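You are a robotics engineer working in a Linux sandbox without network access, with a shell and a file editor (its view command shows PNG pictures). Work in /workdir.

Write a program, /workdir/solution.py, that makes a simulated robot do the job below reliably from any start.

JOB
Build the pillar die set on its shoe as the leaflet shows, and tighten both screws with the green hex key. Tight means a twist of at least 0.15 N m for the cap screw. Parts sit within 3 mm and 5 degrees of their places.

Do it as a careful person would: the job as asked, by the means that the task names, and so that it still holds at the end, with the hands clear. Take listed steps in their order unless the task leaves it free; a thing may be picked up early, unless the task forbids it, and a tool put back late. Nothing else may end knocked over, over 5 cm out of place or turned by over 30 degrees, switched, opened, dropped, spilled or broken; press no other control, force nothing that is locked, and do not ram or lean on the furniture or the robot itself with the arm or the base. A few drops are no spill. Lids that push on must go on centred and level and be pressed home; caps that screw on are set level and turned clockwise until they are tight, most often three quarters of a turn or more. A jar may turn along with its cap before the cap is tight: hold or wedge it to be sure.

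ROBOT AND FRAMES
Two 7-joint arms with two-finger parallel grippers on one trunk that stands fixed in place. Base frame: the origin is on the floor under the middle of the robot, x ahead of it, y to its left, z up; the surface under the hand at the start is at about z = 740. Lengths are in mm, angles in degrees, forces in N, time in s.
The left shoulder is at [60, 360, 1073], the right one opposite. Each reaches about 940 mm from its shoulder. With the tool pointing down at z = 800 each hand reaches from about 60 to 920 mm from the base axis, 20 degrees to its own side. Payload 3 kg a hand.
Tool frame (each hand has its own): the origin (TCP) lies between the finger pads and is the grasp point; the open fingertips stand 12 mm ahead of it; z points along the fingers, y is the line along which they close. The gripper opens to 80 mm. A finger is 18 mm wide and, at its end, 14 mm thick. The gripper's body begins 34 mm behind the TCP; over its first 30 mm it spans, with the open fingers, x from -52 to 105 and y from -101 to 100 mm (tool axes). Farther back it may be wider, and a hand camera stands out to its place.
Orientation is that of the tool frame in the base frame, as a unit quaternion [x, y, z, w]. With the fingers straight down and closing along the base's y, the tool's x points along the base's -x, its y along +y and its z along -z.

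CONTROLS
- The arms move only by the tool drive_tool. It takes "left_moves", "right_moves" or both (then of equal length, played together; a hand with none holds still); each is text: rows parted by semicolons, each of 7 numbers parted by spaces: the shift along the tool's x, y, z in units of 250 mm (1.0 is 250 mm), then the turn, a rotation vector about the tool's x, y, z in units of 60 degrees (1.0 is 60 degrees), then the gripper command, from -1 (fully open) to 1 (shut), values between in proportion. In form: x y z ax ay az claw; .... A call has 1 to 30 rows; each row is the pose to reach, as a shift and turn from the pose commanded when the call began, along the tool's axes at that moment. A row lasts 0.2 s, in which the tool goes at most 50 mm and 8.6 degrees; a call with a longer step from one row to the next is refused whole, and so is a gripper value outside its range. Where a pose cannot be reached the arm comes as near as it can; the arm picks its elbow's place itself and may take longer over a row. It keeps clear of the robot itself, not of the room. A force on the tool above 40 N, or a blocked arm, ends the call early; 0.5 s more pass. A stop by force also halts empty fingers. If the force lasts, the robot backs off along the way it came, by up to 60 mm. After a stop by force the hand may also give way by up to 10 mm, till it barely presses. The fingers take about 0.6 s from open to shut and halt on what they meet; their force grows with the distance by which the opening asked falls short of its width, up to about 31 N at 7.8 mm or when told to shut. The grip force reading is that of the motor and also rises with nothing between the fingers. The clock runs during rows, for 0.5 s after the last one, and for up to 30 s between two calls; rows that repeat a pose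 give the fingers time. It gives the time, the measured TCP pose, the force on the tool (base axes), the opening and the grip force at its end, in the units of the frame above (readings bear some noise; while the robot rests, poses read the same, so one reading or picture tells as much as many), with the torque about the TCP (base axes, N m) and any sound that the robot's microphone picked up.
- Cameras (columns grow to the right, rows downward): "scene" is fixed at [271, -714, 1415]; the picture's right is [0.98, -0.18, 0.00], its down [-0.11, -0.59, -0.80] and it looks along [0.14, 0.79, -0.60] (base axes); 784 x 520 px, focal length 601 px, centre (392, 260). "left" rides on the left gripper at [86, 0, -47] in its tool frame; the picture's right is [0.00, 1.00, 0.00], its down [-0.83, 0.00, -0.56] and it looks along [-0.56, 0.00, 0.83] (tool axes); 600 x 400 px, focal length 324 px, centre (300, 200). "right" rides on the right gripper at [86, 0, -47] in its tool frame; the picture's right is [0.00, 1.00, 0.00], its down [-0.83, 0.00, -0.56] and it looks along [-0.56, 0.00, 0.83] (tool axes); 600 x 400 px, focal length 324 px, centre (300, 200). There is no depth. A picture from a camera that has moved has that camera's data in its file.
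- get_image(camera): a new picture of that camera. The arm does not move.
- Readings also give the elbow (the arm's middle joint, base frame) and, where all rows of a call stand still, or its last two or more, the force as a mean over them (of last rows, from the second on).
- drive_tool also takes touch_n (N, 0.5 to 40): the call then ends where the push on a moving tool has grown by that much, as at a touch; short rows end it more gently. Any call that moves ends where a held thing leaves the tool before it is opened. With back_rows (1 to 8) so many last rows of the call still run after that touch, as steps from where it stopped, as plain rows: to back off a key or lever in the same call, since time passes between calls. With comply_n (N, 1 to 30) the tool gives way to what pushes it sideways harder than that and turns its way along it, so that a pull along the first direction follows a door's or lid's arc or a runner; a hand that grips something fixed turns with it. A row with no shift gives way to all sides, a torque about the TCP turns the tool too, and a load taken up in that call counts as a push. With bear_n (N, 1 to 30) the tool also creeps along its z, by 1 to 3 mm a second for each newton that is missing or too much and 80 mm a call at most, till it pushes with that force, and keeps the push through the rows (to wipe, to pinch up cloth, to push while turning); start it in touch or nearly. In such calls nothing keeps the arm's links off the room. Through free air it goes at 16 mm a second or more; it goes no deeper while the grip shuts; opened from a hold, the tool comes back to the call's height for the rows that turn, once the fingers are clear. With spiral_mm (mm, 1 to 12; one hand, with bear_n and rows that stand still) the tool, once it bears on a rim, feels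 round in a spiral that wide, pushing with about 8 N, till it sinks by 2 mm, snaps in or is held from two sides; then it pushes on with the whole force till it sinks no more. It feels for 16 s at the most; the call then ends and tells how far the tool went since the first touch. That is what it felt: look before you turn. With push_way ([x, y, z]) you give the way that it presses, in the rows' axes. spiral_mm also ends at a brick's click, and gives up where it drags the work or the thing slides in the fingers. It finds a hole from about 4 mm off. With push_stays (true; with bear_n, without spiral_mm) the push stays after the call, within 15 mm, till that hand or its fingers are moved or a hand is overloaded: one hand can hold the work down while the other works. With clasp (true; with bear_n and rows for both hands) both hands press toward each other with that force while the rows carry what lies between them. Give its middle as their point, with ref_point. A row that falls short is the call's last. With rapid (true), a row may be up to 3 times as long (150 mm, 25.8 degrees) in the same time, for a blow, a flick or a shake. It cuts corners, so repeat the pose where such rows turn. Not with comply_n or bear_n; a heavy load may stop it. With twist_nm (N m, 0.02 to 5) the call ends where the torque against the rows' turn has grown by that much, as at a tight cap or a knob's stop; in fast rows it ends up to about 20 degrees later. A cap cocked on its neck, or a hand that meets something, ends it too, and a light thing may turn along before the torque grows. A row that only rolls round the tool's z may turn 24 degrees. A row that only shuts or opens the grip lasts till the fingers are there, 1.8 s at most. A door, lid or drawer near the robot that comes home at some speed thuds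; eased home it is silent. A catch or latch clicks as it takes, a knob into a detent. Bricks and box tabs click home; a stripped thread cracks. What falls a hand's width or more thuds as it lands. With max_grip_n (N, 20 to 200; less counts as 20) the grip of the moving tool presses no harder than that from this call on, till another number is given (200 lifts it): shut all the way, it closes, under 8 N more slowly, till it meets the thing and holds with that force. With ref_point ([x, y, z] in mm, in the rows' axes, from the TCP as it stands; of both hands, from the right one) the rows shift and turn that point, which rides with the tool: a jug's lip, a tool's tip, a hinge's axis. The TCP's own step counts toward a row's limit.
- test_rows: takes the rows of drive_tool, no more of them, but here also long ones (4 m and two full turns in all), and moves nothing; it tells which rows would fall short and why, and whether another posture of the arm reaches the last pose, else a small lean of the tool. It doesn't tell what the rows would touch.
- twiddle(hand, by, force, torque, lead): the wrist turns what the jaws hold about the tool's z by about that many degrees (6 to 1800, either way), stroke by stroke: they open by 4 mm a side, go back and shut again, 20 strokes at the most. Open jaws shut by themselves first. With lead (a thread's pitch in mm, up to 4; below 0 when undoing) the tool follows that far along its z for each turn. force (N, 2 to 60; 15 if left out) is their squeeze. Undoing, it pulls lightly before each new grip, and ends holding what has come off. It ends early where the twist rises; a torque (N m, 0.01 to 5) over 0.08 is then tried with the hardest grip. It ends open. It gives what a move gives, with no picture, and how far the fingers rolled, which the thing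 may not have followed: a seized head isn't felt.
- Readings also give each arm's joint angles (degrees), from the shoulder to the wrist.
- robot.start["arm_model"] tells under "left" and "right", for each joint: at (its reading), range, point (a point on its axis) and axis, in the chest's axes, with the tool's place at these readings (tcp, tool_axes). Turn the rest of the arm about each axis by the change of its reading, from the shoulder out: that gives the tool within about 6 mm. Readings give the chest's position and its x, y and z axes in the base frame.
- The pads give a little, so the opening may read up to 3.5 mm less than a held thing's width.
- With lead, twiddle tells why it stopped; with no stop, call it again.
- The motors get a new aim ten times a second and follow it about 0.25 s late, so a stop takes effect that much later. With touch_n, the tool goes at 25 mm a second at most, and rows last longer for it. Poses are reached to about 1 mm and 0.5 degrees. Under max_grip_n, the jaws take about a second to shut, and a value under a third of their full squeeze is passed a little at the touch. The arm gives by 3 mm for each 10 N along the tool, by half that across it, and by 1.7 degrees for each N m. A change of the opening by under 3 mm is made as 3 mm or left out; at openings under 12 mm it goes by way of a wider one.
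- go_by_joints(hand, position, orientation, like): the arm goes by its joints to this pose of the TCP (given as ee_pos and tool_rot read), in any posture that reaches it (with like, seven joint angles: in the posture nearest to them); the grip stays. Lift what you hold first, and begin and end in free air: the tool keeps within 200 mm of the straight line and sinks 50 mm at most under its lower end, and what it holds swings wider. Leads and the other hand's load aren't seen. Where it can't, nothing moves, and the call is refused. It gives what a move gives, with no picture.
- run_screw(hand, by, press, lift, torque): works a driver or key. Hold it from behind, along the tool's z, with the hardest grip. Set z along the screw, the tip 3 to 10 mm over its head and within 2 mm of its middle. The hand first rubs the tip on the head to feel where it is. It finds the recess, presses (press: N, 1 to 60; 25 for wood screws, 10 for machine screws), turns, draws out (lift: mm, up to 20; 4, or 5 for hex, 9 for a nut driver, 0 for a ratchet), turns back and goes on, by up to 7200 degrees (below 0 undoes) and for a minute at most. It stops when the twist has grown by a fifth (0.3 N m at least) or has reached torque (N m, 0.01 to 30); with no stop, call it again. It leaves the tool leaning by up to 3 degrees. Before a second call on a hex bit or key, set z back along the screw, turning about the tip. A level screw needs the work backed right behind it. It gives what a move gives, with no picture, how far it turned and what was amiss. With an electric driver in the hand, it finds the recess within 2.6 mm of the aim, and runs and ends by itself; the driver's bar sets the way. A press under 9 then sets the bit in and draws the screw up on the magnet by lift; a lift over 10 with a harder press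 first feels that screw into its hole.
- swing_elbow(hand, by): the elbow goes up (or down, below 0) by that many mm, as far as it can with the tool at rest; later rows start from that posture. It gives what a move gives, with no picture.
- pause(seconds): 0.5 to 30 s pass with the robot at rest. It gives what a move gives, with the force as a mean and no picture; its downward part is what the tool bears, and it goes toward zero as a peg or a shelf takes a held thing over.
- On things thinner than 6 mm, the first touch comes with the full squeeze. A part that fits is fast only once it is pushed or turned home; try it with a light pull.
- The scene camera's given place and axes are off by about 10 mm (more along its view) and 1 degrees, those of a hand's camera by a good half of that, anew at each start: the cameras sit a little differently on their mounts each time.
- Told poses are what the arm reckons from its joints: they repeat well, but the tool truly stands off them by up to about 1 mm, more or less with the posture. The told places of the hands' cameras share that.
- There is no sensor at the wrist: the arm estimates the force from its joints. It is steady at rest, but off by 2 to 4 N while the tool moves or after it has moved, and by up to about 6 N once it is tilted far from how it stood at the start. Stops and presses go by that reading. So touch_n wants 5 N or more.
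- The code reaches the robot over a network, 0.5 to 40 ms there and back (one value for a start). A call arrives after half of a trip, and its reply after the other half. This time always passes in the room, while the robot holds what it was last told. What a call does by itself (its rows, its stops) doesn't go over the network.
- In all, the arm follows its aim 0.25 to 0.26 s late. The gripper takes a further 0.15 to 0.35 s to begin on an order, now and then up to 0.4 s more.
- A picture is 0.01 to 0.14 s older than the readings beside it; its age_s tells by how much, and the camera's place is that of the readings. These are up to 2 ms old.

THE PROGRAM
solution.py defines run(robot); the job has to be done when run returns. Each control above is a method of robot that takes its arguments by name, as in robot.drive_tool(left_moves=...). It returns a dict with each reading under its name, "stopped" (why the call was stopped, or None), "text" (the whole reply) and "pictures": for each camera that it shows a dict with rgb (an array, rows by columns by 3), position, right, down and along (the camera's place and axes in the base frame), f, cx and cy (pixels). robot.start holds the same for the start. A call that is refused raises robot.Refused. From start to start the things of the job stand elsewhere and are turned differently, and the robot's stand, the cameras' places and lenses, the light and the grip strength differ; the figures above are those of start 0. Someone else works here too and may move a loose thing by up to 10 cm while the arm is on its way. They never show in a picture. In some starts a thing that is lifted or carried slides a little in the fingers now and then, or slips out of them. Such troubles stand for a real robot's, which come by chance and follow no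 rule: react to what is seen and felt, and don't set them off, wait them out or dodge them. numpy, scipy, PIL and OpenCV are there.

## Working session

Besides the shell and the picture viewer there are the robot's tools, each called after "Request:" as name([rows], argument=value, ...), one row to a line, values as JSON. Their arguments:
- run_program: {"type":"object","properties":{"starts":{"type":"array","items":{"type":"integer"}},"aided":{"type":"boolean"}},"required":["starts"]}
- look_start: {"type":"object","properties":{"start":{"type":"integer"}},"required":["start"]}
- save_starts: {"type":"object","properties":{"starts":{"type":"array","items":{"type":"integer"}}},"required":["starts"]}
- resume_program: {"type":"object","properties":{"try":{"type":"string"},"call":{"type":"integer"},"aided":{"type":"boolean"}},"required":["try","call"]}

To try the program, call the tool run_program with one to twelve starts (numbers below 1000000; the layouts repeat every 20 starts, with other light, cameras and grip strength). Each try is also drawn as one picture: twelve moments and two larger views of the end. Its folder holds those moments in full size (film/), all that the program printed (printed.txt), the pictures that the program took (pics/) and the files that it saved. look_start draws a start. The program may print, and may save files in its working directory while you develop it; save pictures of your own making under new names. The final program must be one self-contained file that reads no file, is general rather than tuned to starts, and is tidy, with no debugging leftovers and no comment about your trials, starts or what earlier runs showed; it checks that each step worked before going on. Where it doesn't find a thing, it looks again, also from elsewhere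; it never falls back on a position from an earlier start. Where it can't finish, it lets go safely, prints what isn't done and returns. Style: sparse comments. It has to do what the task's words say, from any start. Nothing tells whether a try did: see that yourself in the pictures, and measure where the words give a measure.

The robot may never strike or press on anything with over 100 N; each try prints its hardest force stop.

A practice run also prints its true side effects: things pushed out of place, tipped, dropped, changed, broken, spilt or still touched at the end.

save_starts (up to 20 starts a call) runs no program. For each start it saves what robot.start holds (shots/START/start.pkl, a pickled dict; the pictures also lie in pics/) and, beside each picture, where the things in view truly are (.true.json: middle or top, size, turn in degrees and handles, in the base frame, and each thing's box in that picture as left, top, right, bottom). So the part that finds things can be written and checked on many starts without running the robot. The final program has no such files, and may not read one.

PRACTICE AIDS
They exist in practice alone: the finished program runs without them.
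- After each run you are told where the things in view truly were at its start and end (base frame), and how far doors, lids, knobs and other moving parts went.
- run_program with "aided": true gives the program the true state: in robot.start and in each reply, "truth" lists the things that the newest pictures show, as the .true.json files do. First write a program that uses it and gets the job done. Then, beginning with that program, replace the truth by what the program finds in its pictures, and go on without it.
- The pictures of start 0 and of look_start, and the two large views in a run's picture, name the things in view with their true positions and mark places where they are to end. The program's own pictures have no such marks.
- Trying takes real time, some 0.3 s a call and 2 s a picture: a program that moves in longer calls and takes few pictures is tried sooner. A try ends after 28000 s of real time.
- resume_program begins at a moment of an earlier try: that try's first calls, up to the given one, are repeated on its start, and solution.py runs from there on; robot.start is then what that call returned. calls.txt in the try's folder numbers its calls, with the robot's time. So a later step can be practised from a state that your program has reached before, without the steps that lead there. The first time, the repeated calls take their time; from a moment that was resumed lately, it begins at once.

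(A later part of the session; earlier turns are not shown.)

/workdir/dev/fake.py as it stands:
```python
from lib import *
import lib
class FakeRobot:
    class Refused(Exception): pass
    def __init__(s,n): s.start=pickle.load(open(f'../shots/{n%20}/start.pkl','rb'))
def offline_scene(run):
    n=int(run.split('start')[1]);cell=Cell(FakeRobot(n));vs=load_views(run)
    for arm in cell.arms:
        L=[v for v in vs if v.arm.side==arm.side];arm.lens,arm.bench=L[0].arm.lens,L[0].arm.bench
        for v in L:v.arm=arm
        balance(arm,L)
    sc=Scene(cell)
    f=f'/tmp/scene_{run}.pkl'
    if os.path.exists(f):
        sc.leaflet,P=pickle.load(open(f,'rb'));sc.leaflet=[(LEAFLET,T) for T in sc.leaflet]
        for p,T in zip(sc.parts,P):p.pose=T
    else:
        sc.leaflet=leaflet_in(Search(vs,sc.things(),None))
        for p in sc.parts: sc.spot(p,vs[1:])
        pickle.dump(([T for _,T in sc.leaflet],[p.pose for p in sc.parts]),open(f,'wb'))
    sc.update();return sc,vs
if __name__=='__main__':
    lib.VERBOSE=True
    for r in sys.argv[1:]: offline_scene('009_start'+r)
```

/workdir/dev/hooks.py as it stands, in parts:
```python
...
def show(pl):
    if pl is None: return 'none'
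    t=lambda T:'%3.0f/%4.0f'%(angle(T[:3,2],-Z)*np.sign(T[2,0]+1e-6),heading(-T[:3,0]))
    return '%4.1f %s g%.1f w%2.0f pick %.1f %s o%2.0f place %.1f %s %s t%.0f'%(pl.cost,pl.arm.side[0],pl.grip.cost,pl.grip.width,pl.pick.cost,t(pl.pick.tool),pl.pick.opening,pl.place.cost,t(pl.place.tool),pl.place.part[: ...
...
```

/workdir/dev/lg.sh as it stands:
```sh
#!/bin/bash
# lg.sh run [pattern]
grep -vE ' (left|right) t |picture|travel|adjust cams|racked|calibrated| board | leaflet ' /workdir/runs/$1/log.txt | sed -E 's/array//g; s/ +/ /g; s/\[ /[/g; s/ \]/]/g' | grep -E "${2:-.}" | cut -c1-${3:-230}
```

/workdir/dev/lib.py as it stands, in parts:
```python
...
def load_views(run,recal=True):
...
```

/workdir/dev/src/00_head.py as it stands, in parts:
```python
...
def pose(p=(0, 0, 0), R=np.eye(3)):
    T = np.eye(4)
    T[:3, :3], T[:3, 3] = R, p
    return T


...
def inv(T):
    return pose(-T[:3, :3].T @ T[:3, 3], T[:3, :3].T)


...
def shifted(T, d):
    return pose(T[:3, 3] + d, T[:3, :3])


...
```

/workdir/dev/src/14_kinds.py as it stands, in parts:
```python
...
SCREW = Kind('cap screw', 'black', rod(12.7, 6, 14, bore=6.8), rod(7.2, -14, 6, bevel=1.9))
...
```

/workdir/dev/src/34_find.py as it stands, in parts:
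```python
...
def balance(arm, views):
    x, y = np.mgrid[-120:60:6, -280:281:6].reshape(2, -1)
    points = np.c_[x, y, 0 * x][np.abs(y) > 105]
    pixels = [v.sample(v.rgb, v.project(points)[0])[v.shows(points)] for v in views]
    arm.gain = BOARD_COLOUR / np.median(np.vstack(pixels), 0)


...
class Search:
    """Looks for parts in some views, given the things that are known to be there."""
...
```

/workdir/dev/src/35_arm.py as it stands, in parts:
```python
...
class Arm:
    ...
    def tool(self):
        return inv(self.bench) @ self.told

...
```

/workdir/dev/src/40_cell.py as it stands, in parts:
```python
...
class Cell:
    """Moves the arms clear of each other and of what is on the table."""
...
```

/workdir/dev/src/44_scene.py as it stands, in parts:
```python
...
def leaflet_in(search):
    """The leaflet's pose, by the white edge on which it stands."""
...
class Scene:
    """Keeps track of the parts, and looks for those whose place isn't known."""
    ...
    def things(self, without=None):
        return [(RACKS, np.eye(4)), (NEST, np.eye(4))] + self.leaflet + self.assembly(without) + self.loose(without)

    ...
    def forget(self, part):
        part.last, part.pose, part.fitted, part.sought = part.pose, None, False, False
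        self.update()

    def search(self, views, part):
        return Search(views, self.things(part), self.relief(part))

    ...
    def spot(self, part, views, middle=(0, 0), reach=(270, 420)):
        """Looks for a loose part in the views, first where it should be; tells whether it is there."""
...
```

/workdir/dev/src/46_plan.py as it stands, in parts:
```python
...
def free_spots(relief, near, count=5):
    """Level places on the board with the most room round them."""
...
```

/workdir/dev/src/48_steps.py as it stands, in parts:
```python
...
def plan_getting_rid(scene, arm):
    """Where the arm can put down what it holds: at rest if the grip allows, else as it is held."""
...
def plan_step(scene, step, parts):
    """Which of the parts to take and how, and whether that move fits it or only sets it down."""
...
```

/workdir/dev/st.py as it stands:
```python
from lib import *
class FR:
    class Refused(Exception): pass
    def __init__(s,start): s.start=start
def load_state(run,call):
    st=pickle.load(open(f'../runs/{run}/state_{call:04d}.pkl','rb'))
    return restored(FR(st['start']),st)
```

```bash
cd /workdir/dev; awk '/CHECKPOINT.*cap screw on the left/{f=1} f' ../runs/017_start61/log.txt | sed -E 's/array//g; s/ +/ /g; s/\[ /[/g; s/ \]/]/g' | grep -E 'PLAN|TROUBLE|sighted|gripped|spot|absent|stopped|HOLD|lowered|confirm|racked' | cut -c1-235 | head -50
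```

```text
2156.2 c511 PLAN cap screw on the left [223.13 -97.18 75.19] 66.0 fit 9.1 l g2.1 w13 pick 6.5 34/ 103 o21 place 2.6 -42/-121 [-25 28 108] t0
2172.9 c518 sighted cap screw 0.17 [0.34 1.41 0.08 0.35 0.7 -6.91] 96
2173.0 c518 TROUBLE the cap screw is not where it was
2204.0 c529 spot cap screw 0.41 (([212.27, -139.06, 44.79]), 92.4) [97, 98, 99]
2238.9 c544 spot cap screw 0.82 (([-20.17, -301.37, -6.51]), 82.2) [97, 98, 99, 100, 101, 102, 103, 104]
2255.8 c544 PLAN cap screw on the left [-20.17 -301.37 -6.51] 82.0 SET DOWN 15.9 r g7.1 w 9 pick 7.2 0/ 90 o23 place 8.6 -0/ -21 [-20 -248 5] t82
2277.2 c548 sighted cap screw 0.48 [0.14 0.44 0.29 -0.64 1.67 -1.71] 105
2284.9 c552 gripped cap screw want 9.2 got 0.0 off [-0.18 -0.45 0.27]
2291.4 c556 TROUBLE the cap screw could not be lifted
2314.5 c566 spot cap screw 0.82 (([-17.72, -302.78, -6.52]), 82.2) [106, 107, 108]
2323.3 c566 PLAN cap screw on the left [-17.72 -302.78 -6.52] 82.0 SET DOWN 14.6 r g5.2 w30 pick 5.6 -12/ 90 o44 place 8.9 -12/ 135 [-18 -248 5] t82
2339.8 c570 sighted cap screw 0.51 [-0.18 0.15 0.14 0.35 1.28 -2.17] 109
2348.1 c574 gripped cap screw want 29.6 got 27.7 off [-0.07 -0.06 -0.25]
2408.1 c596 absent hex key [102. -262.05 65.19] [111, 112, 113]
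2408.9 c596 spot cap screw 0.8 (([-16.54, -249.21, 5.47]), 82.2) [111, 112, 113]
2426.4 c605 spot hex key 0 None [114, 115, 116]
2453.2 c620 spot hex key 0 None [114, 115, 116, 117, 118, 119, 120, 121]
2485.4 c636 spot hex key 0 None [114, 115, 116, 117, 118, 119, 120, 121, 122, 123, 124, 125, 126]
2497.0 c642 spot hex key 0 None [127, 128]
2509.8 c648 spot hex key 0 None [129, 130]
2521.0 c654 spot hex key 0 None [131, 132]
2533.7 c660 spot hex key 0 None [133, 134]
2548.1 c667 spot hex key 0 None [135, 136]
2560.0 c673 spot hex key 0 None [137, 138]
2574.5 c679 spot hex key 0 None [139, 140]
2585.7 c685 spot hex key 0 None [141, 142]
2588.5 c685 PLAN cap screw on the left [-16.54 -249.21 5.47] 82.0 fit 8.4 l g3.2 w13 pick 5.5 46/-149 o27 place 2.9 -36/-121 [-25 28 111] t0
2598.9 c690 sighted cap screw 0.66 [-0.87 0.32 -0.2 -0.14 0.24 0.25] 143
2605.9 c694 gripped cap screw want 12.9 got 11.7 off [0.11 -0.18 -0.01]
2639.6 c706 lowered cap screw on the left to 111.1 aim 111.0 F [0.4 0.5 1.1] off [-0.47 0.18]
2657.3 c714 confirm cap screw on the left 0.56 [-24.98 28.05 105.26] lean [0.25 0.07] yaw -0.6 profile [(105, 0.56), (108, 0.32), (111, 0.21), (114, 0.23), (117, 0.26)]
2662.0 c714 PLAN cap screw on the right [138.62 -208.67 -0.56] 116.0 SET DOWN 15.6 r g4.4 w15 pick 4.7 0/ -0 o29 place 10.9 0/ -35 [17 -209 12] t116
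2695.3 c719 sighted cap screw 0.41 [-0.54 -0.24 0.12 -0.77 -2.29 2.38] 148
2715.2 c721 right t 1250.1 at [150.34 -211.82 36.08] F [0.2 -0.3 -0.7] w 28.6 q [18. 45. -0. 97. -3. 38. 18.] stopped in row 3 (right hand): the force on the tool changed by as much as was asked; the commanded pose now lies on the row'
2715.2 c721 TROUBLE something is in the way at the cap screw
2768.3 c732 spot cap screw 0.81 (([138.63, -208.58, -1.08]), 114.8) [149, 150, 151]
2772.7 c732 PLAN cap screw on the right [138.63 -208.58 -1.08] 115.0 SET DOWN 16.1 r g4.3 w15 pick 4.7 0/ -0 o29 place 11.3 0/ -37 [17 -209 12] t115
2791.8 c735 right t 1279.8 at [156.64 -211.44 77.98] F [2.5 2.7 2.9] w 28.6 q [19. 42. -0. 94. -3. 45. 19.] stopped in row 3 (right hand): the force on the tool passed its limit at 44 N (the readings are from after the stop); the comma
2801.3 c736 TROUBLE the right arm was stopped on its way
2810.5 c737 PLAN cap screw on the right [138.63 -208.58 -1.08] 115.0 SET DOWN 15.1 r g4.3 w15 pick 4.4 0/ -0 o29 place 10.7 0/ -37 [17 -209 12] t115
2843.5 c742 sighted cap screw 0.45 [-0.34 -0.22 0.09 -0.58 -1.63 1.25] 152
2863.1 c744 right t 1293.7 at [148.14 -212.22 36.48] F [2.7 0.3 0.3] w 28.6 q [15. 45. 4. 96. -7. 39. 21.] stopped in row 3 (right hand): the force on the tool changed by as much as was asked; the commanded pose now lies on the row's l
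2863.1 c744 TROUBLE something is in the way at the cap screw
2922.0 c755 spot cap screw 0.79 (([138.75, -208.81, -1.56]), 114.4) [153, 154, 155]
2926.1 c755 PLAN cap screw on the right [138.75 -208.81 -1.56] 114.0 SET DOWN 15.9 r g4.2 w15 pick 4.6 0/ 0 o29 place 11.3 0/ -37 [17 -209 12] t114
2941.2 c758 right t 1323.8 at [157.34 -212.44 75.88] F [0.7 -0.7 -0.8] w 28.6 q [18. 42. 0. 94. -2. 44. 19.] stopped in row 4 (right hand): the force on the tool passed its limit at 43 N (the readings are from after the stop); the comm
2949.1 c759 TROUBLE the right arm was stopped on its way
2959.3 c760 PLAN cap screw on the right [138.75 -208.81 -1.56] 114.0 SET DOWN 15.0 r g4.2 w15 pick 4.3 0/ 0 o29 place 10.7 0/ -37 [17 -209 12] t114
2966.6 c762 right t 1332.5 at [152.84 -211.44 81.08] F [2.5 0.9 2.3] w 28.6 q [16. 40. 3. 96. -4. 44. 21.] stopped (right hand): the force on the tool passed its limit at 40 N (the readings are from after the stop); the commanded pose 
2974.2 c763 TROUBLE the right arm was stopped on its way
```

View /workdir/runs/017_start61/film.png

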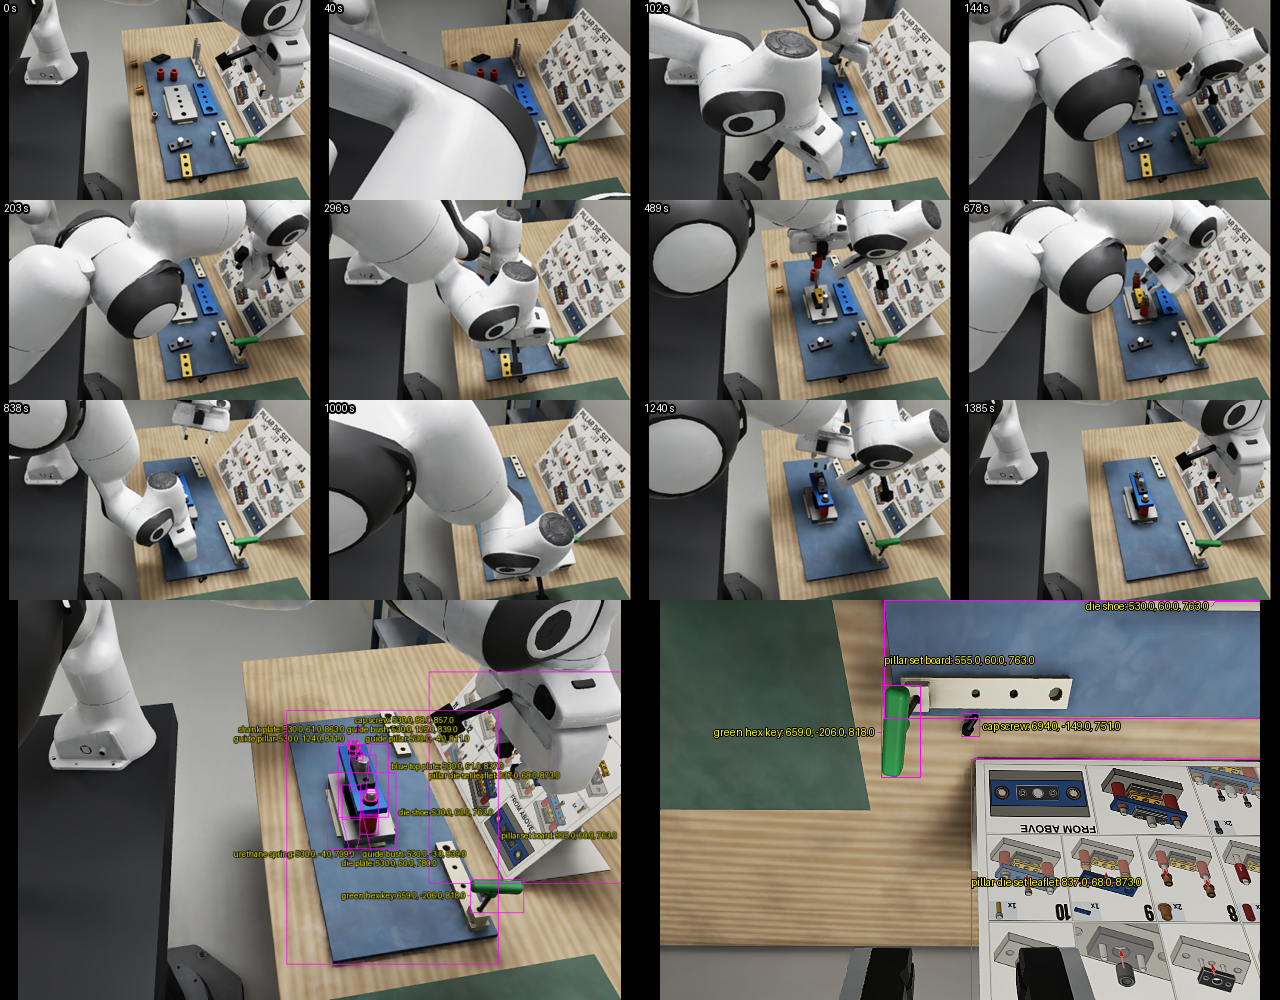

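```bash
cd /workdir/dev; awk '/CHECKPOINT.*cap screw on the right/{f=1} f' ../runs/017_start77/log.txt | sed -E 's/array//g; s/ +/ /g; s/\[ /[/g; s/ \]/]/g' | cut -c1-215 | head -42
```

```text
2330.5 c571 CHECKPOINT 571 cap screw on the right
2332.1 c571 PLAN cap screw on the right [1.27 -271.66 5.49] 82.0 SET DOWN 18.3 r g3.3 w13 pick 8.4 34/ 169 o27 place 9.9 34/ 60 [-72 -248 5] t82
2335.7 c572 right t 971.0 at [-19.36 33.27 165.84] F [-1. 0.3 -1.1] w 26.8 q [16. 18. 22. 119. -12. 80. -181.] 
2335.7 c572 travel right [-8. -269.83 66.83] level 205.0 205.0 spacing 41.0 [-96. 37. 70. 157. -142. 30. -69.]
2337.2 c573 right t 972.1 at [-18.57 33.12 204.94] F [-1.5 1.4 -1.1] w 26.8 q [15. 14. 23. 117. -10. 85. -182.] 
2343.1 c574 right t 977.7 at [-7.92 -269.78 204.89] F [0.1 -0.4 0.4] w 26.8 q [-147. 29. 124. 164. -98. 15. -103.] 
2345.2 c575 right t 979.6 at [-7.97 -270.12 66.69] F [-0.6 -0.8 0.9] w 26.8 q [-94. 34. 70. 156. -143. 29. -65.] 
2346.5 c576 right t 980.8 at [-7.58 -270.02 66.99] F [-0.6 -1.7 1.] w 26.8 q [-94. 34. 70. 156. -142. 29. -65.] 
2347.7 c577 picture 107 right
2347.7 c577 sighted cap screw 0.71 [0.02 0.86 0.1 0.14 0.72 -0.19] 107
2349.5 c578 right t 982.5 at [-7.57 -269.2 47.59] F [-0.8 -1.4 0.9] w 26.8 q [-90. 37. 64. 155. -144. 31. -66.] 
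2352.4 c579 right t 984.5 at [-8.16 -268.57 21.69] F [-1.1 -0.9 2.5] w 26.8 q [-86. 42. 59. 154. -148. 35. -65.] 
2354.5 c580 right t 986.3 at [-7.46 -268.36 16.99] F [-0.9 -1.1 0.6] w 26.8 q [-86. 44. 58. 153. -149. 36. -66.] 
2356.6 c581 right t 987.6 at [-7.46 -268.56 16.89] F [-0.9 -0.9 1.3] w 11.9 q [-86. 44. 58. 153. -149. 35. -66.] 
2356.6 c581 gripped cap screw want 12.9 got 11.9 off [0.37 0.4 -0.05]
2359.6 c582 right t 989.3 at [-7.87 -268.19 38.29] F [-0.3 -1.9 0.3] w 11.9 q [-88. 39. 62. 154. -146. 32. -66.] 
2359.7 c582 travel right [-67.52 -240.01 46.67] level 255.0 255.0 spacing 223.0 [2. 12. 3. 152. -42. 45. -17.]
2363.9 c583 right t 991.5 at [-7.43 -268.04 255.29] F [-0.7 -0.8 1.3] w 11.9 q [-148. 44. 128. 166. -79. 28. -122.] 
2365.4 c584 refused it found no way there; nothing moved
2365.4 c584 travel left [-54.1 699.68 328.79] level 236.0 329.0 spacing 317.0 [-26. -27. -5. 145. -2. 62. -28.]
2371.1 c585 left t 995.5 at [-53.6 699.28 328.69] F [1.5 0.6 0.5] w 31.9 q [-26. -27. -4. 145. -2. 62. -28.] 
2372.5 c586 refused it found no way there; nothing moved
2372.5 c586 TROUBLE the right arm has no way there
2373.5 c586 Traceback (most recent call last):
 File "solution.py", line 1033, in travel
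 stopped = stopped or arm.go(end, last)
 ~~~~~~^^^^^^^^^^^
 File "solution.py", line 925, in go
 return self.read(self.robot.go_by_joints(
 ~~~~~~~~~~~~~~~~~~~~~~~^
 hand=self.side, position=T[:3, 3].tolist(), like=np.as(joints).tolist(),
 ^^^^^^^^^^^^^^^^^^^^^^^^^^^^^^^^^^^^^^^^^^^^^^^^^^^^^^^^^^^^^^^^^^^^^^^^^^^^^
 orientation=Rotation.from_matrix(T[:3, :3]).as_quat().tolist()))['stopped']
 ^^^^^^^^^^^^^^^^^^^^^^^^^^^^^^^^^^^^^^^^^^^^^^^^^^^^^^^^^^^^^^^
 File "solution.py", line 2162, in call
 return f(**k)
 ~~~~~~~~~~~~^^
Refused: it found no way there; nothing moved
```

```bash
cd /workdir/dev; for s in 65 77 78; do grep -B8 'could not be lifted' ../runs/017_start$s/log.txt | sed -E 's/array//g; s/ +/ /g; s/\[ /[/g; s/ \]/]/g' | cut -c1-235 | sed -n '2,6p'; done;  ./lg.sh 017_start64 'S down|S felt|SCREW|TROUBLE|S proof|S fast|S slow|TIGHT|SQUARE' 130 | tail -n 34
```

```text
2091.0 c439 right t 785.8 at [92.22 -12.4 20.5] F [-0.2 -1.4 2.1] w 74.5 q [20. 32. 7. 125. -9. 24. -86.] 
2100.0 c440 right t 787.6 at [93.22 -11.9 20.9] F [2. 1.4 2.8] w 52.5 q [20. 32. 7. 125. -9. 23. -86.] 
2100.0 c440 gripped blue top plate want 66.5 got 52.5 off [1.54 0.38 0.28]
2104.1 c441 right t 788.7 at [92.32 -12.3 20.9] F [-0.6 0.2 2.7] w 74.5 q [20. 32. 7. 125. -9. 23. -86.] 
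2105.3 c442 right t 789.9 at [92.32 -12.3 20.8] F [-0.6 0.3 2.8] w 74.5 q [20. 32. 7. 125. -9. 23. -86.] 
1821.4 c401 right t 677.4 at [91.78 0.22 21.63] F [-0.7 -0.6 1.5] w 74.5 q [18. 30. 5. 129. -8. 20. -30.] 
1829.9 c402 right t 679.4 at [91.68 -0.18 21.93] F [-1.5 1.3 1.1] w 51.8 q [17. 30. 6. 129. -7. 20. -31.] 
1829.9 c402 gripped blue top plate want 66.5 got 51.8 off [0.2 -0.07 0.14]
1835.0 c403 right t 680.8 at [91.68 -0.18 21.93] F [-1.3 1.1 1.2] w 74.9 q [17. 30. 6. 129. -7. 20. -31.] 
1836.3 c404 right t 681.9 at [91.68 -0.18 21.93] F [-1.3 1.1 1.1] w 74.9 q [17. 30. 6. 129. -7. 20. -31.] 
1833.8 c391 left t 675.3 at [91.95 0.7 22.84] F [-0.6 -0.8 0.1] w 74.5 q [29. 40. 10. 108. -13. 32. -72.] 
1840.7 c392 left t 677.2 at [92.85 0.7 22.65] F [1.4 -0.5 -0.4] w 51.8 q [29. 41. 10. 108. -12. 33. -72.] 
1840.7 c392 gripped blue top plate want 66.5 got 51.8 off [0.59 0.07 0.42]
1845.4 c393 left t 678.6 at [92.35 0.5 22.45] F [-1.1 -1.1 -0.] w 74.8 q [29. 41. 10. 108. -13. 32. -72.] 
1846.5 c394 left t 679.9 at [92.35 0.5 22.35] F [-1. -1.1 -0.] w 74.8 q [29. 41. 10. 108. -13. 32. -72.] 
3123.3 c694 SCREW cap screw on the right [-24.53 -27.87 101.83] proud 2.07 error [-0.23 -0.15 -0.07] [(([-24.27, -0.97, 85.33]), -
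3141.3 c696 S down 0 tip [-24.3 -27.36 112.39] depth 3.43 F [0.6 0.8 0.3] M -0.15 yaw 53.8 q7 -197.9 w 15.5 []
3204.7 c697 S fast tip [-24.83 -27.21 110.61] depth 5.21 F [-0.39 1.2 4.5] M -0.06 yaw 108.2 q7 102.8 w 15.7 []
3249.8 c704 SCREW cap screw on the right [-24.6 -27.92 100.69] proud 0.89 error [-0.15 -0.29 -0.07] [(([-24.34, -0.9 , 85.31]), -0
3270.7 c706 S down 0 tip [-24.23 -27.4 111.03] depth 3.66 F [-1.1 -0.5 0.4] M -0.06 yaw 54.3 q7 -198.0 w 15.5 []
3270.7 c706 S fast tip [-24.23 -27.4 111.03] depth 3.66 F [-1.1 -0.5 0.4] M -0.06 yaw 54.3 q7 -198.0 w 15.5 []
3382.8 c707 S slow tip [-24.74 -27.93 109.73] depth 4.96 F [-1.48 -1.7 7.] M -0.03 yaw 168.4 q7 44.8 w 15.7 []
3416.3 c714 SCREW cap screw on the right [-24.43 -27.91 99.85] proud 0.06 error [-0.22 -0.07 0.01] [(([-24.33, -0.85, 85.29]), 0.1
3435.0 c716 S down 0 tip [-24.05 -27.19 109.97] depth 3.88 F [1.5 0.3 -0.7] M -0.04 yaw 54.1 q7 -197.3 w 15.5 []
3435.0 c716 S fast tip [-24.05 -27.19 109.97] depth 3.88 F [1.5 0.3 -0.7] M -0.04 yaw 54.1 q7 -197.3 w 15.5 []
3480.2 c717 S slow tip [-24.45 -27.15 109.55] depth 4.29 F [0.5 -0.8 0.1] M -0.01 yaw -26.8 q7 -118.1 w 15.7 ['stopped in row 11 (
3517.5 c719 S proof tip [-24.66 -27.06 109.45] depth 4.13 F [-0.1 -0.2 -1.1] M -0.06 yaw -29.5 q7 -115.7 w 15.7 ['stopped in row 6
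3554.3 c727 SCREW cap screw on the right [-25.3 -27.43 100.03] proud 0.25 error [-0.02 -0.3 -0.08] [(([-24.53, -0.12, 85.33]), -2.
3576.6 c733 SCREW cap screw on the left [-24.56 25.75 98.93] proud -0.85 error [0.08 -0.07 0.18] [(([-24.59, 0.18, 85.31]), -2.1),
3597.7 c735 S down 0 tip [-24.6 25.96 116.42] depth -3.5 F [0.7 0.3 -0.3] M -0.08 yaw 57.2 q7 -197.8 w 15.7 ["stopped in row 4 (ri
3630.9 c738 S down 20 tip [-24.86 25.98 116.4] depth -3.47 F [1.2 0. 1.6] M -0.05 yaw 36.8 q7 -177.6 w 15.7 ["stopped in row 4 (ri
3659.7 c741 S down 40 tip [-24.46 26.04 116.32] depth -3.39 F [0.6 0.8 1.7] M -0.11 yaw 17.0 q7 -157.8 w 15.7 ["stopped in row 4 (
3678.5 c748 SCREW cap screw on the left [-24.89 26.36 98.95] proud -0.84 error [-0.28 -0.23 -0.18] [(([-24.75, -0.09, 85.29]), -2.
3700.1 c750 S down 0 tip [-24.94 26.74 116.49] depth -3.54 F [0.41 -0.9 2.] M -0.03 yaw 27.1 q7 -167.9 w 15.5 ["stopped in row 4 (
3730.1 c753 S down 20 tip [-24.54 26.51 116.6] depth -3.65 F [0.4 -0.3 0.1] M 0.02 yaw 7.4 q7 -147.7 w 15.5 ["stopped in row 4 (ri
3764.0 c756 S down 40 tip [-23.38 27.07 111.69] depth 1.26 F [1.01 0.9 6.2] M -0.02 yaw -12.7 q7 -128.3 w 15.5 []
3936.2 c757 S felt tip [-24.11 26.5 111.21] depth 1.73 F [2.52 1.5 7.69] M -0.02 yaw -14.0 q7 -126.7 w 15.5 ['the right tool went 
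3958.4 c764 SCREW cap screw on the left [-24.62 26.52 98.33] proud -1.47 error [0.37 0.38 -0.06] [(([-25.73, -0.82, 85.27]), -1.0)
3973.3 c766 S down 0 tip [-25.23 26.22 111.32] depth 1.01 F [0.5 -0.2 0.1] M -0.06 yaw 55.8 q7 -197.0 w 15.5 ["stopped in row 7 (r
3999.8 c769 S down 20 tip [-25.07 26.37 111.61] depth 0.71 F [1.5 0.5 1.] M -0.05 yaw 36.0 q7 -177.3 w 15.5 ["stopped in row 7 (ri
4031.3 c772 S down 40 tip [-24.47 26.21 111.52] depth 0.81 F [-0.2 0.3 0.3] M 0.02 yaw 15.8 q7 -156.3 w 15.5 ["stopped in row 7 (r
4160.8 c773 S felt tip [-24.79 26.7 111.03] depth 1.29 F [2.52 -2.7 8.39] M -0.09 yaw 15.8 q7 -155.8 w 15.7 ['the right tool went 
4191.9 c780 SCREW cap screw on the left [-24.33 26.15 98.24] proud -1.56 error [-0.27 0.1 -0.12] [(([-25.81, -1.25, 85.26]), -1.1)
4211.0 c782 S down 0 tip [-25.1 26.38 111.6] depth 0.63 F [-1.5 0.9 1.3] M -0.08 yaw 25.7 q7 -166.8 w 15.5 ["stopped in row 6 (rig
4247.9 c785 S down 20 tip [-23.75 25.81 111.71] depth 0.52 F [-0.2 -0.1 1.7] M -0.01 yaw 5.7 q7 -146.7 w 15.5 ["stopped in row 7 (
4288.8 c788 S down 40 tip [-23.96 25.8 111.61] depth 0.62 F [-1.3 -0. 0.1] M -0.21 yaw -14.2 q7 -126.8 w 15.5 ["stopped in row 7 (
4429.1 c789 S felt tip [-23.79 26.24 111.05] depth 1.19 F [1.12 -3.8 7.3] M -0.05 yaw -14.2 q7 -125.9 w 15.5 ['the right tool went
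4444.3 c791 TROUBLE the cap screw on the left does not tighten
4510.3 c816 TROUBLE the hex key is not on its seat
```

```bash
cd /workdir/dev; for s in 64 65 67 72; do ./lg.sh 017_start$s 'PLAN|sighted|TROUBLE|spot' 120 | grep -B2 -A2 'not where' | grep -v TROUBLE; done; echo; ./lg.sh 017_start73 'button' 220; echo; for s in 65 77 78; do ./lg.sh 017_start$s '(PLAN|gripped|spot) blue' 150; done
```

```text
1977.2 c421 PLAN punch [74.28 -226.31 22.48] 0.0 fit 4.0 r g2.1 w18 pick 2.7 24/ 88 o32 place 1.2 24/ 0 [-25 -1 82] t0
1986.9 c426 sighted punch 0.28 [-1.08 0.79 0.04 -0.13 -0.06 -0.] 83
2009.8 c436 spot punch 0.5 (([73.87, -226.37, 22.48]), 0.0) [84, 85, 86]
2010.5 c436 PLAN punch [73.87 -226.37 22.48] 0.0 fit 4.0 r g2.1 w18 pick 2.8 24/ 79 o32 place 1.2 24/ 45 [-25 -1 82] t0
2434.0 c545 PLAN shank plate [27.1 -264.08 19.02] 0.0 fit 3.7 r g2.6 w30 pick 3.1 18/ -98 o44 place 0.6 18/ 90 [-25 0 11
2449.2 c550 sighted shank plate 0.03 [-0.34 -1.54 -0.03 -1. 0.16 0.41] 102
2471.3 c561 spot shank plate 0.78 (([42.77, -197.91, 19.01]), 0.0) [103, 104, 105]
2471.8 c561 PLAN shank plate [42.77 -197.91 19.01] 0.0 fit 1.2 r g0.7 w30 pick 0.9 0/ 82 o44 place 0.3 0/ 90 [-25 0 111]
1724.7 c341 PLAN guide bush on the left [-31.97 258.34 15.03] 0.0 fit 1.1 l g0.8 w24 pick 0.8 -0/-127 o38 place 0.3 0/ -
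1737.8 c346 sighted guide bush 0.0 [-0.18 -0.01 0.01 -0.01 0. -0.] 68
1757.5 c356 spot guide bush 0.79 (([-96.16, 210.9 , 14.99]), 0.0) [69, 70, 71]
1758.1 c356 PLAN guide bush on the left [-96.16 210.9 14.99] 0.0 fit 1.5 l g0.8 w24 pick 1.2 0/ -20 o38 place 0.3 0/ -45
1803.9 c418 PLAN guide bush on the right [-27.78 269.29 15.01] 0.0 fit 1.3 l g0.8 w24 pick 1.0 -0/ -86 o38 place 0.3 1/ 
1817.2 c423 sighted guide bush 0.0 [-0.01 0.35 -0.02 0.01 0.02 -0.] 85
1838.7 c433 spot guide bush 0.71 (([31.59, 192.81, 15.]), 0.0) [86, 87, 88]
1839.0 c433 PLAN guide bush on the right [31.59 192.81 15.] 0.0 fit 1.1 l g0.8 w24 pick 0.9 0/ 49 o38 place 0.3 1/ -60 [

 246.8 c59 spot die button 0.72 (([-151.07, 119.12, -1.34]), 90.0) [1, 2, 3, 4, 5, 6, 7, 8, 9, 10, 11, 12, 13, 14, 15, 16, 17, 18]
1118.4 c148 CHECKPOINT 148 die button
1157.5 c148 PLAN die button [-151.07 119.12 -1.34] 90.0 SET DOWN 9.5 r g0.7 w22 pick 1.5 -24/-180 o36 place 8.1 54/ 150 [-88 159 12] t12
1195.0 c155 sighted die button 0.66 [2.11 -0.37 0.81 0. 0.58 -0.59] 34
1200.9 c159 gripped die button want 21.6 got 21.2 off [0.04 -0.24 0.11]
1251.4 c181 spot die button 0.87 (([-88.81, 159.68, 10.]), 0.0) [36, 37, 38]
1258.6 c181 PLAN die button [-88.81 159.68 10.] 0.0 fit 3.2 r g1.6 w22 pick 1.9 0/ 32 o36 place 1.4 0/ 45 [-26 0 38] t0
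1270.2 c186 sighted die button 0.65 [-0.39 -1.04 0.42 -1.54 1.18 0.] 39
1278.8 c190 gripped die button want 21.6 got 21.2 off [-0.37 0.11 -0.07]
1313.7 c202 lowered die button to 43.3 aim 38.0 F [1. -1.3 -1.9] off [-0.14 0.02]
1386.6 c210 lowered die button to 35.4 aim 38.0 F [0.9 -2.2 -2.1] off [-1.25 -1.31]
1401.2 c218 confirm die button 0.47 [-25.76 -0.33 37.36] lean [-0.72 -1.] yaw 0.0 profile [(32, 0.4), (36, 0.44), (37, 0.47), (41, 0.3), (45, 0.26)]
1410.5 c224 confirm die button 0.6 [-26.04 -0.27 37.28] lean [-3.34 -3.42] yaw -0.1 profile [(33, 0.36), (36, 0.48), (37, 0.6), (40, 0.25), (43, 0.23)]
1410.6 c224 TROUBLE the die button is not on its seat
1411.4 c224 PLAN die button [-26.04 -0.27 37.28] 5.0 fit 3.3 r g1.6 w22 pick 1.8 -5/ 45 o36 place 1.5 0/ 45 [-25 1 38] t0
1418.1 c228 sighted die button 0.54 [-0.38 0.24 0.04 0.79 -1.6 -0.37] 48
1426.8 c232 gripped die button want 21.6 got 21.2 off [-0.41 -0.18 0.33]
1468.0 c244 lowered die button to 41.4 aim 38.0 F [0.8 -1.1 -1.2] off [-0.12 -0.06]
1530.0 c252 lowered die button to 32.9 aim 38.0 F [0.2 -1.1 -0.5] off [0.56 -1.17]
1551.0 c260 confirm die button 0.66 [-25.08 0.17 32.07] lean [1.33 0.] yaw -0.2 profile [(32, 0.66), (33, 0.43), (37, 0.29), (40, 0.19), (45, 0.22)]

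 123.6 c59 spot blue top plate 0.91 (([92.03, -0.01, 6.93]), 0.0) [1, 2, 3, 4, 5, 6, 7, 8, 9, 10, 11, 12, 13, 14, 15, 16, 17, 18]
2068.7 c430 PLAN blue top plate [92.03 -0.01 6.93] 0.0 SET DOWN 9.8 r g6.9 w67 pick 8.3 0/ 120 o75 place 1.6 0/ 120 [17 198 7] t0
2100.0 c440 gripped blue top plate want 66.5 got 52.5 off [1.54 0.38 0.28]
2128.2 c454 spot blue top plate 0.92 (([88.19, -1.21, 6.93]), 0.0) [84, 85, 86]
2133.3 c454 PLAN blue top plate [88.19 -1.21 6.93] 0.0 SET DOWN 8.2 r g6.0 w52 pick 6.4 -12/ 120 o66 place 1.8 -12/ 34 [-18 165 7] t0
2157.7 c462 gripped blue top plate want 52.4 got 51.9 off [1.65 0.17 -0.11]
2225.1 c487 spot blue top plate 0.95 (([-19.31, 163.93, 6.99]), 0.0) [89, 90, 91]
2225.3 c487 PLAN blue top plate [-19.31 163.93 6.99] 0.0 fit 1.1 r g0.7 w52 pick 1.0 -0/ 30 o66 place 0.2 0/ 90 [-25 0 85] t0
2247.7 c496 gripped blue top plate want 52 got 51.9 off [-0.02 -0.27 -0.26]
 209.4 c59 spot blue top plate 0.9 (([92.01, -0.04, 6.94]), 0.0) [1, 2, 3, 4, 5, 6, 7, 8, 9, 10, 11, 12, 13, 14, 15, 16, 17, 18]
1803.9 c392 PLAN blue top plate [92.01 -0.04 6.94] 0.0 SET DOWN 8.3 r g5.7 w67 pick 7.1 0/ 60 o75 place 1.2 0/ 90 [17 163 7] t0
1829.9 c402 gripped blue top plate want 66.5 got 51.8 off [0.2 -0.07 0.14]
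1861.9 c416 spot blue top plate 0.94 (([93.58, 2.58, 6.94]), 0.0) [77, 78, 79]
1862.3 c416 PLAN blue top plate [93.58 2.58 6.94] 0.0 fit 4.6 l g2.7 w52 pick 4.3 -6/-119 o74 place 0.4 -6/ -90 [-25 0 85] t0
1887.4 c425 gripped blue top plate want 52 got 52.7 off [1.23 0.52 0.61]
 116.2 c59 spot blue top plate 0.84 (([92.21, 0.07, 6.97]), 0.0) [1, 2, 3, 4, 5, 6, 7, 8, 9, 10, 11, 12, 13, 14, 15, 16, 17, 18]
1814.2 c382 PLAN blue top plate [92.21 0.07 6.97] 0.0 SET DOWN 8.2 l g5.7 w67 pick 7.1 0/-120 o75 place 1.1 -0/ -90 [17 163 7] t0
1840.7 c392 gripped blue top plate want 66.5 got 51.8 off [0.59 0.07 0.42]
1875.6 c407 spot blue top plate 0.93 (([92.94, 0.79, 6.96]), 0.0) [75, 76, 77]
1876.3 c407 PLAN blue top plate [92.94 0.79 6.96] 0.0 fit 6.7 l g4.9 w52 pick 6.4 6/-119 o74 place 0.3 6/ -90 [-25 0 85] t0
1900.9 c416 gripped blue top plate want 52 got 52.7 off [0.66 -0.71 0.71]
```

```bash
cd /workdir/dev; cat > stats.py <<'E'
import re,sys,glob,collections
runs=[r for a in sys.argv[1:] for r in sorted(glob.glob('../runs/'+a+'*'))]
C=collections.defaultdict(list);S=collections.defaultdict(list);L=collections.defaultdict(lambda:[0,0,0])
for r in runs:
    for l in open(r+'/log.txt'):
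        m=re.search(r'confirm ([a-z ]+?)(?: on the \w+)? ([\d.]+) \[',l)
        if m: C[m[1]].append(float(m[2]))
        m=re.search(r'sighted ([a-z ]+?) ([\d.]+) \[',l)
        if m: S[m[1]].append(float(m[2]))
        m=re.search(r'lowered ([a-z ]+?)(?: on the \w+)? to ([\d.]+) aim ([\d.]+)',l)
        if m: L[m[1]][0]+=1;L[m[1]][1]+=float(m[2])>float(m[3])+3
for k in C: print('%-16s'%k,'confirm',sorted(C[k])[:5],'sighted',sorted(S[k])[:5],'lowerings',L[k][0],'stuck',L[k][1])
E
python3 stats.py 017; for s in 65 67 72 73 74 78; do echo $s $(./lg.sh 017_start$s 'S down|S felt|S proof' 60 | sed -E 's/.*S (down [0-9]+|felt|proof).*depth (-?[0-9.]+).*/\1:\2/; s/down /d/' | tr '\n' ' '); done
```

```text
dowel            confirm [0.52, 0.57, 0.57, 0.58, 0.58] sighted [0.38, 0.39, 0.44, 0.45, 0.48] lowerings 22 stuck 4
die plate        confirm [0.67, 0.67, 0.68, 0.69, 0.71] sighted [0.62, 0.7, 0.73, 0.74, 0.74] lowerings 9 stuck 0
die button       confirm [0.47, 0.58, 0.6, 0.62, 0.63] sighted [0.54, 0.59, 0.61, 0.62, 0.65] lowerings 13 stuck 3
stripper bridge  confirm [0.65, 0.66, 0.67, 0.7, 0.71] sighted [0.62, 0.74, 0.78, 0.8, 0.8] lowerings 9 stuck 0
guide pillar     confirm [0.65, 0.66, 0.68, 0.68, 0.7] sighted [0.6, 0.62, 0.66, 0.66, 0.67] lowerings 18 stuck 0
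spring           confirm [0.69, 0.69, 0.71, 0.72, 0.72] sighted [0.67, 0.69, 0.69, 0.71, 0.71] lowerings 18 stuck 0
guide bush       confirm [0.5, 0.52, 0.57, 0.58, 0.59] sighted [0.0, 0.0, 0.5, 0.56, 0.56] lowerings 20 stuck 2
blue top plate   confirm [0.63, 0.67, 0.69, 0.7, 0.74] sighted [0.6, 0.6, 0.63, 0.63, 0.64] lowerings 10 stuck 1
punch            confirm [0.46, 0.51, 0.53, 0.57, 0.58] sighted [0.28, 0.43, 0.47, 0.54, 0.59] lowerings 9 stuck 0
shank plate      confirm [0.61, 0.62, 0.64, 0.65, 0.65] sighted [0.03, 0.56, 0.59, 0.6, 0.62] lowerings 9 stuck 0
cap screw        confirm [0.45, 0.45, 0.47, 0.48, 0.49] sighted [0.17, 0.41, 0.45, 0.46, 0.48] lowerings 16 stuck 0
hex key          confirm [0.23, 0.27, 0.3, 0.3, 0.3] sighted [0.58, 0.59, 0.62, 0.65, 0.65] lowerings 10 stuck 0
65 d0:3.34 d0:4.0 d0:4.18 d0:-0.27 d20:3.73 d0:3.51 d0:3.54 d0:3.52 d0:3.73 d0:3.63 proof:3.38 d0:3.27 d0:3.42 d0:4.09 proof:3.76
67 d0:0.98 d20:1.06 d40:0.87 d0:4.37 d0:3.81 d0:4.08 d0:0.7 d20:1.01 d40:0.81 d0:4.54 d0:3.9 d0:4.77 d0:4.39 d0:4.38 d0:3.48 proof:4.1 d0:3.33 d0:4.3 d0:4.56 proof:4.4
72 d0:-0.51 d20:-0.11 d40:-0.32 d0:3.34 d0:3.43 d0:3.49 d0:3.55 d0:3.4 d0:3.47 d0:3.39 d0:3.18 d0:3.56 proof:3.3 d0:3.56 d0:3.4 d0:3.33 d0:3.53 proof:3.65
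73 d0:0.03 d20:0.53 d40:0.33 d0:3.77 d0:3.86 d0:0.1 d20:0.41 d40:0.4 d0:3.72 d0:3.46 d0:3.51 d0:3.46 d0:3.44 d0:3.48 proof:3.32 d0:3.75 d0:3.76 d0:3.55 d0:3.22 proof:3.59
74 d0:3.77 d0:3.93 d0:0.7 d20:1.4 d40:1.1 d0:3.91 d0:3.86 d0:3.78 d0:3.83 d0:3.69 d0:4.13 proof:4.03 d0:4.55 d0:3.99 d0:3.37 d0:4.02 proof:4.38
78 d0:4.04 d0:4.07 d0:0.37 d20:0.37 d40:4.07 d0:3.88 d0:3.56 d0:3.64 d0:3.6 d0:3.17 proof:3.25 d0:3.68 d0:3.69 d0:3.79 proof:3.52
```

```bash
cd /workdir/dev; awk '/CHECKPOINT.*cap screw on the right/{f=1} f' ../runs/017_start77/log.txt | sed -E 's/array//g; s/ +/ /g; s/\[ /[/g; s/ \]/]/g' | cut -c1-215 | tail -n +43 | grep -vE '^ |^$'; cat > p5.py <<'E'
from st import *
job=load_state('017_start77',571);sc=job.scene
p=[p for p in sc.parts if p.kind is SCREW and not p.fitted][0]
part,plan,_=plan_step(sc,job.steps[-1],[p]);print(show(plan),plan.pick.joints)
arm=plan.arm;p.in_hand=inv(plan.grip.tool);arm.load=p;arm.width=11.9;arm.told=arm.bench@shifted(plan.pick.tool,238*Z);arm.joints=np.array([-148,44,128,166,-79,28,-122.]);sc.forget(p)
print(free_spots(sc.cell.relief,arm.tool[:3,3]))
r=plan_getting_rid(sc,arm);print(r and r.place)
E
OMP_NUM_THREADS=1 python3 p5.py
```

```text
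The above exception was the direct cause of the following exception:
Traceback (most recent call last):
<run_path>.Trouble: the right arm has no way there
During handling of the above exception, another exception occurred:
Traceback (most recent call last):
<run_path>.Lost: there is no place to put the cap screw down
2374.2 c586 travel left [139.17 275.2 266.15] level 329.0 266.0 spacing 338.0 [14. 8. 9. 116. -2. 56. 24.]
2381.0 c587 left t 1000.4 at [139.27 276.3 265.65] F [0.7 0.7 1.3] w 31.9 q [9. 9. 14. 116. -2. 56. 24.] 
2381.1 c587 travel right [34.98 -165.44 252.82] level 430.0 430.0 spacing 221.0 [-5. -15. 13. 145. 4. 49. 4.]
2384.7 c588 right t 1002.4 at [-7.28 -267.14 430.09] F [-1. -0.1 1.] w 11.9 q [-136. 65. 143. 152. -56. 62. -135.] 
2386.4 c589 refused it found no way there; nothing moved
2386.4 c589 travel left [-54.1 699.68 328.79] level 266.0 329.0 spacing 336.0 [-19. -28. -10. 145. -5. 63. -26.]
2390.2 c590 left t 1004.8 at [-54.8 701.48 329.19] F [1.2 0.7 0.1] w 31.9 q [-19. -28. -11. 145. -6. 62. -26.] 
2391.7 c591 refused it found no way there; nothing moved
18.3 r g3.3 w13 pick 8.4  34/ 169 o27 place 9.9  34/  60 [ -72 -248    5] t82 [ -88.53   46.3    59.39  153.86 -149.5    37.45  -68.5 ]
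[array([  -8., -248.,    0.]), array([ -43., -248.,    0.]), array([ -25., -217.,    0.]), array([  10., -214.,    0.]), array([ -78., -248.,    0.])]
Reach(cost=1.19392418283557, tool=array([[  -0.83,    0.  ,   -0.56,  -68.55],
       [   0.  ,    1.  ,    0.  , -248.  ],
       [   0.56,    0.  ,   -0.83,   18.82],
       [   0.  ,    0.  ,    0.  ,    1.  ]]), part=array([[   0.14,    0.  ,    0.99,  -78.  ],
       [   0.  ,    1.  ,    0.  , -248.  ],
       [  -0.99,    0.  ,    0.14,    7.48],
       [   0.  ,    0.  ,    0.  ,    1.  ]]), joints=array([ -4.94,  20.7 ,   0.84, 143.74,  -3.46,  49.8 ,  -1.  ]), opening=25.9)
```

```bash
cd /workdir/dev; export OMP_NUM_THREADS=1; grep -lE 'crack|thud' ../runs/017*/calls.txt ../runs/017*/log.txt; cat > mem.py <<'E'
from fake import *
import resource
rss=lambda:resource.getrusage(0).ru_maxrss//1024
print('base',rss())
run='009_start53'
n=53;cell=Cell(FakeRobot(n));vs=load_views(run)
for arm in cell.arms:
    L=[v for v in vs if v.arm.side==arm.side];arm.lens,arm.bench=L[0].arm.lens,L[0].arm.bench
    for v in L:v.arm=arm
    balance(arm,L)
print('views',rss())
sc=Scene(cell);sc.leaflet=leaflet_in(Search(vs,sc.things(),None));t0=time.time()
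for p in sc.parts: sc.spot(p,vs[1:]);print(p.kind.name,rss(),p.pose[:3,3],end='; ')
print(time.time()-t0)
E
python3 mem.py
```

```text
base 94
views 343
hex key 343 [ 102.19 -261.97   66.26]; guide pillar 343 [101.93 217.29  56.74]; guide pillar 343 [101.86 262.29  56.56]; dowel 343 [102.12 143.39  23.01]; dowel 343 [102.09 177.52  23.36]; blue top plate 431 [92.12  0.06  7.01]; spring 431 [ 26.97 156.51  25.04]; spring 431 [ 35.84 288.19  25.05]; stripper bridge 519 [-133.92 -151.39    5.02]; guide bush 519 [-106.4   -21.88   15.02]; guide bush 519 [-20.55 307.04   8.8 ]; shank plate 519 [ -10.11 -171.27   19.02]; die plate 519 [-59.25 196.28   6.03]; punch 519 [-136.38 -256.28   10.48]; cap screw 519 [ -73.68 -198.22    5.48]; cap screw 519 [  37.18 -180.93    5.49]; die button 519 [-151.24  119.34   -1.34]; 14.85738730430603
```

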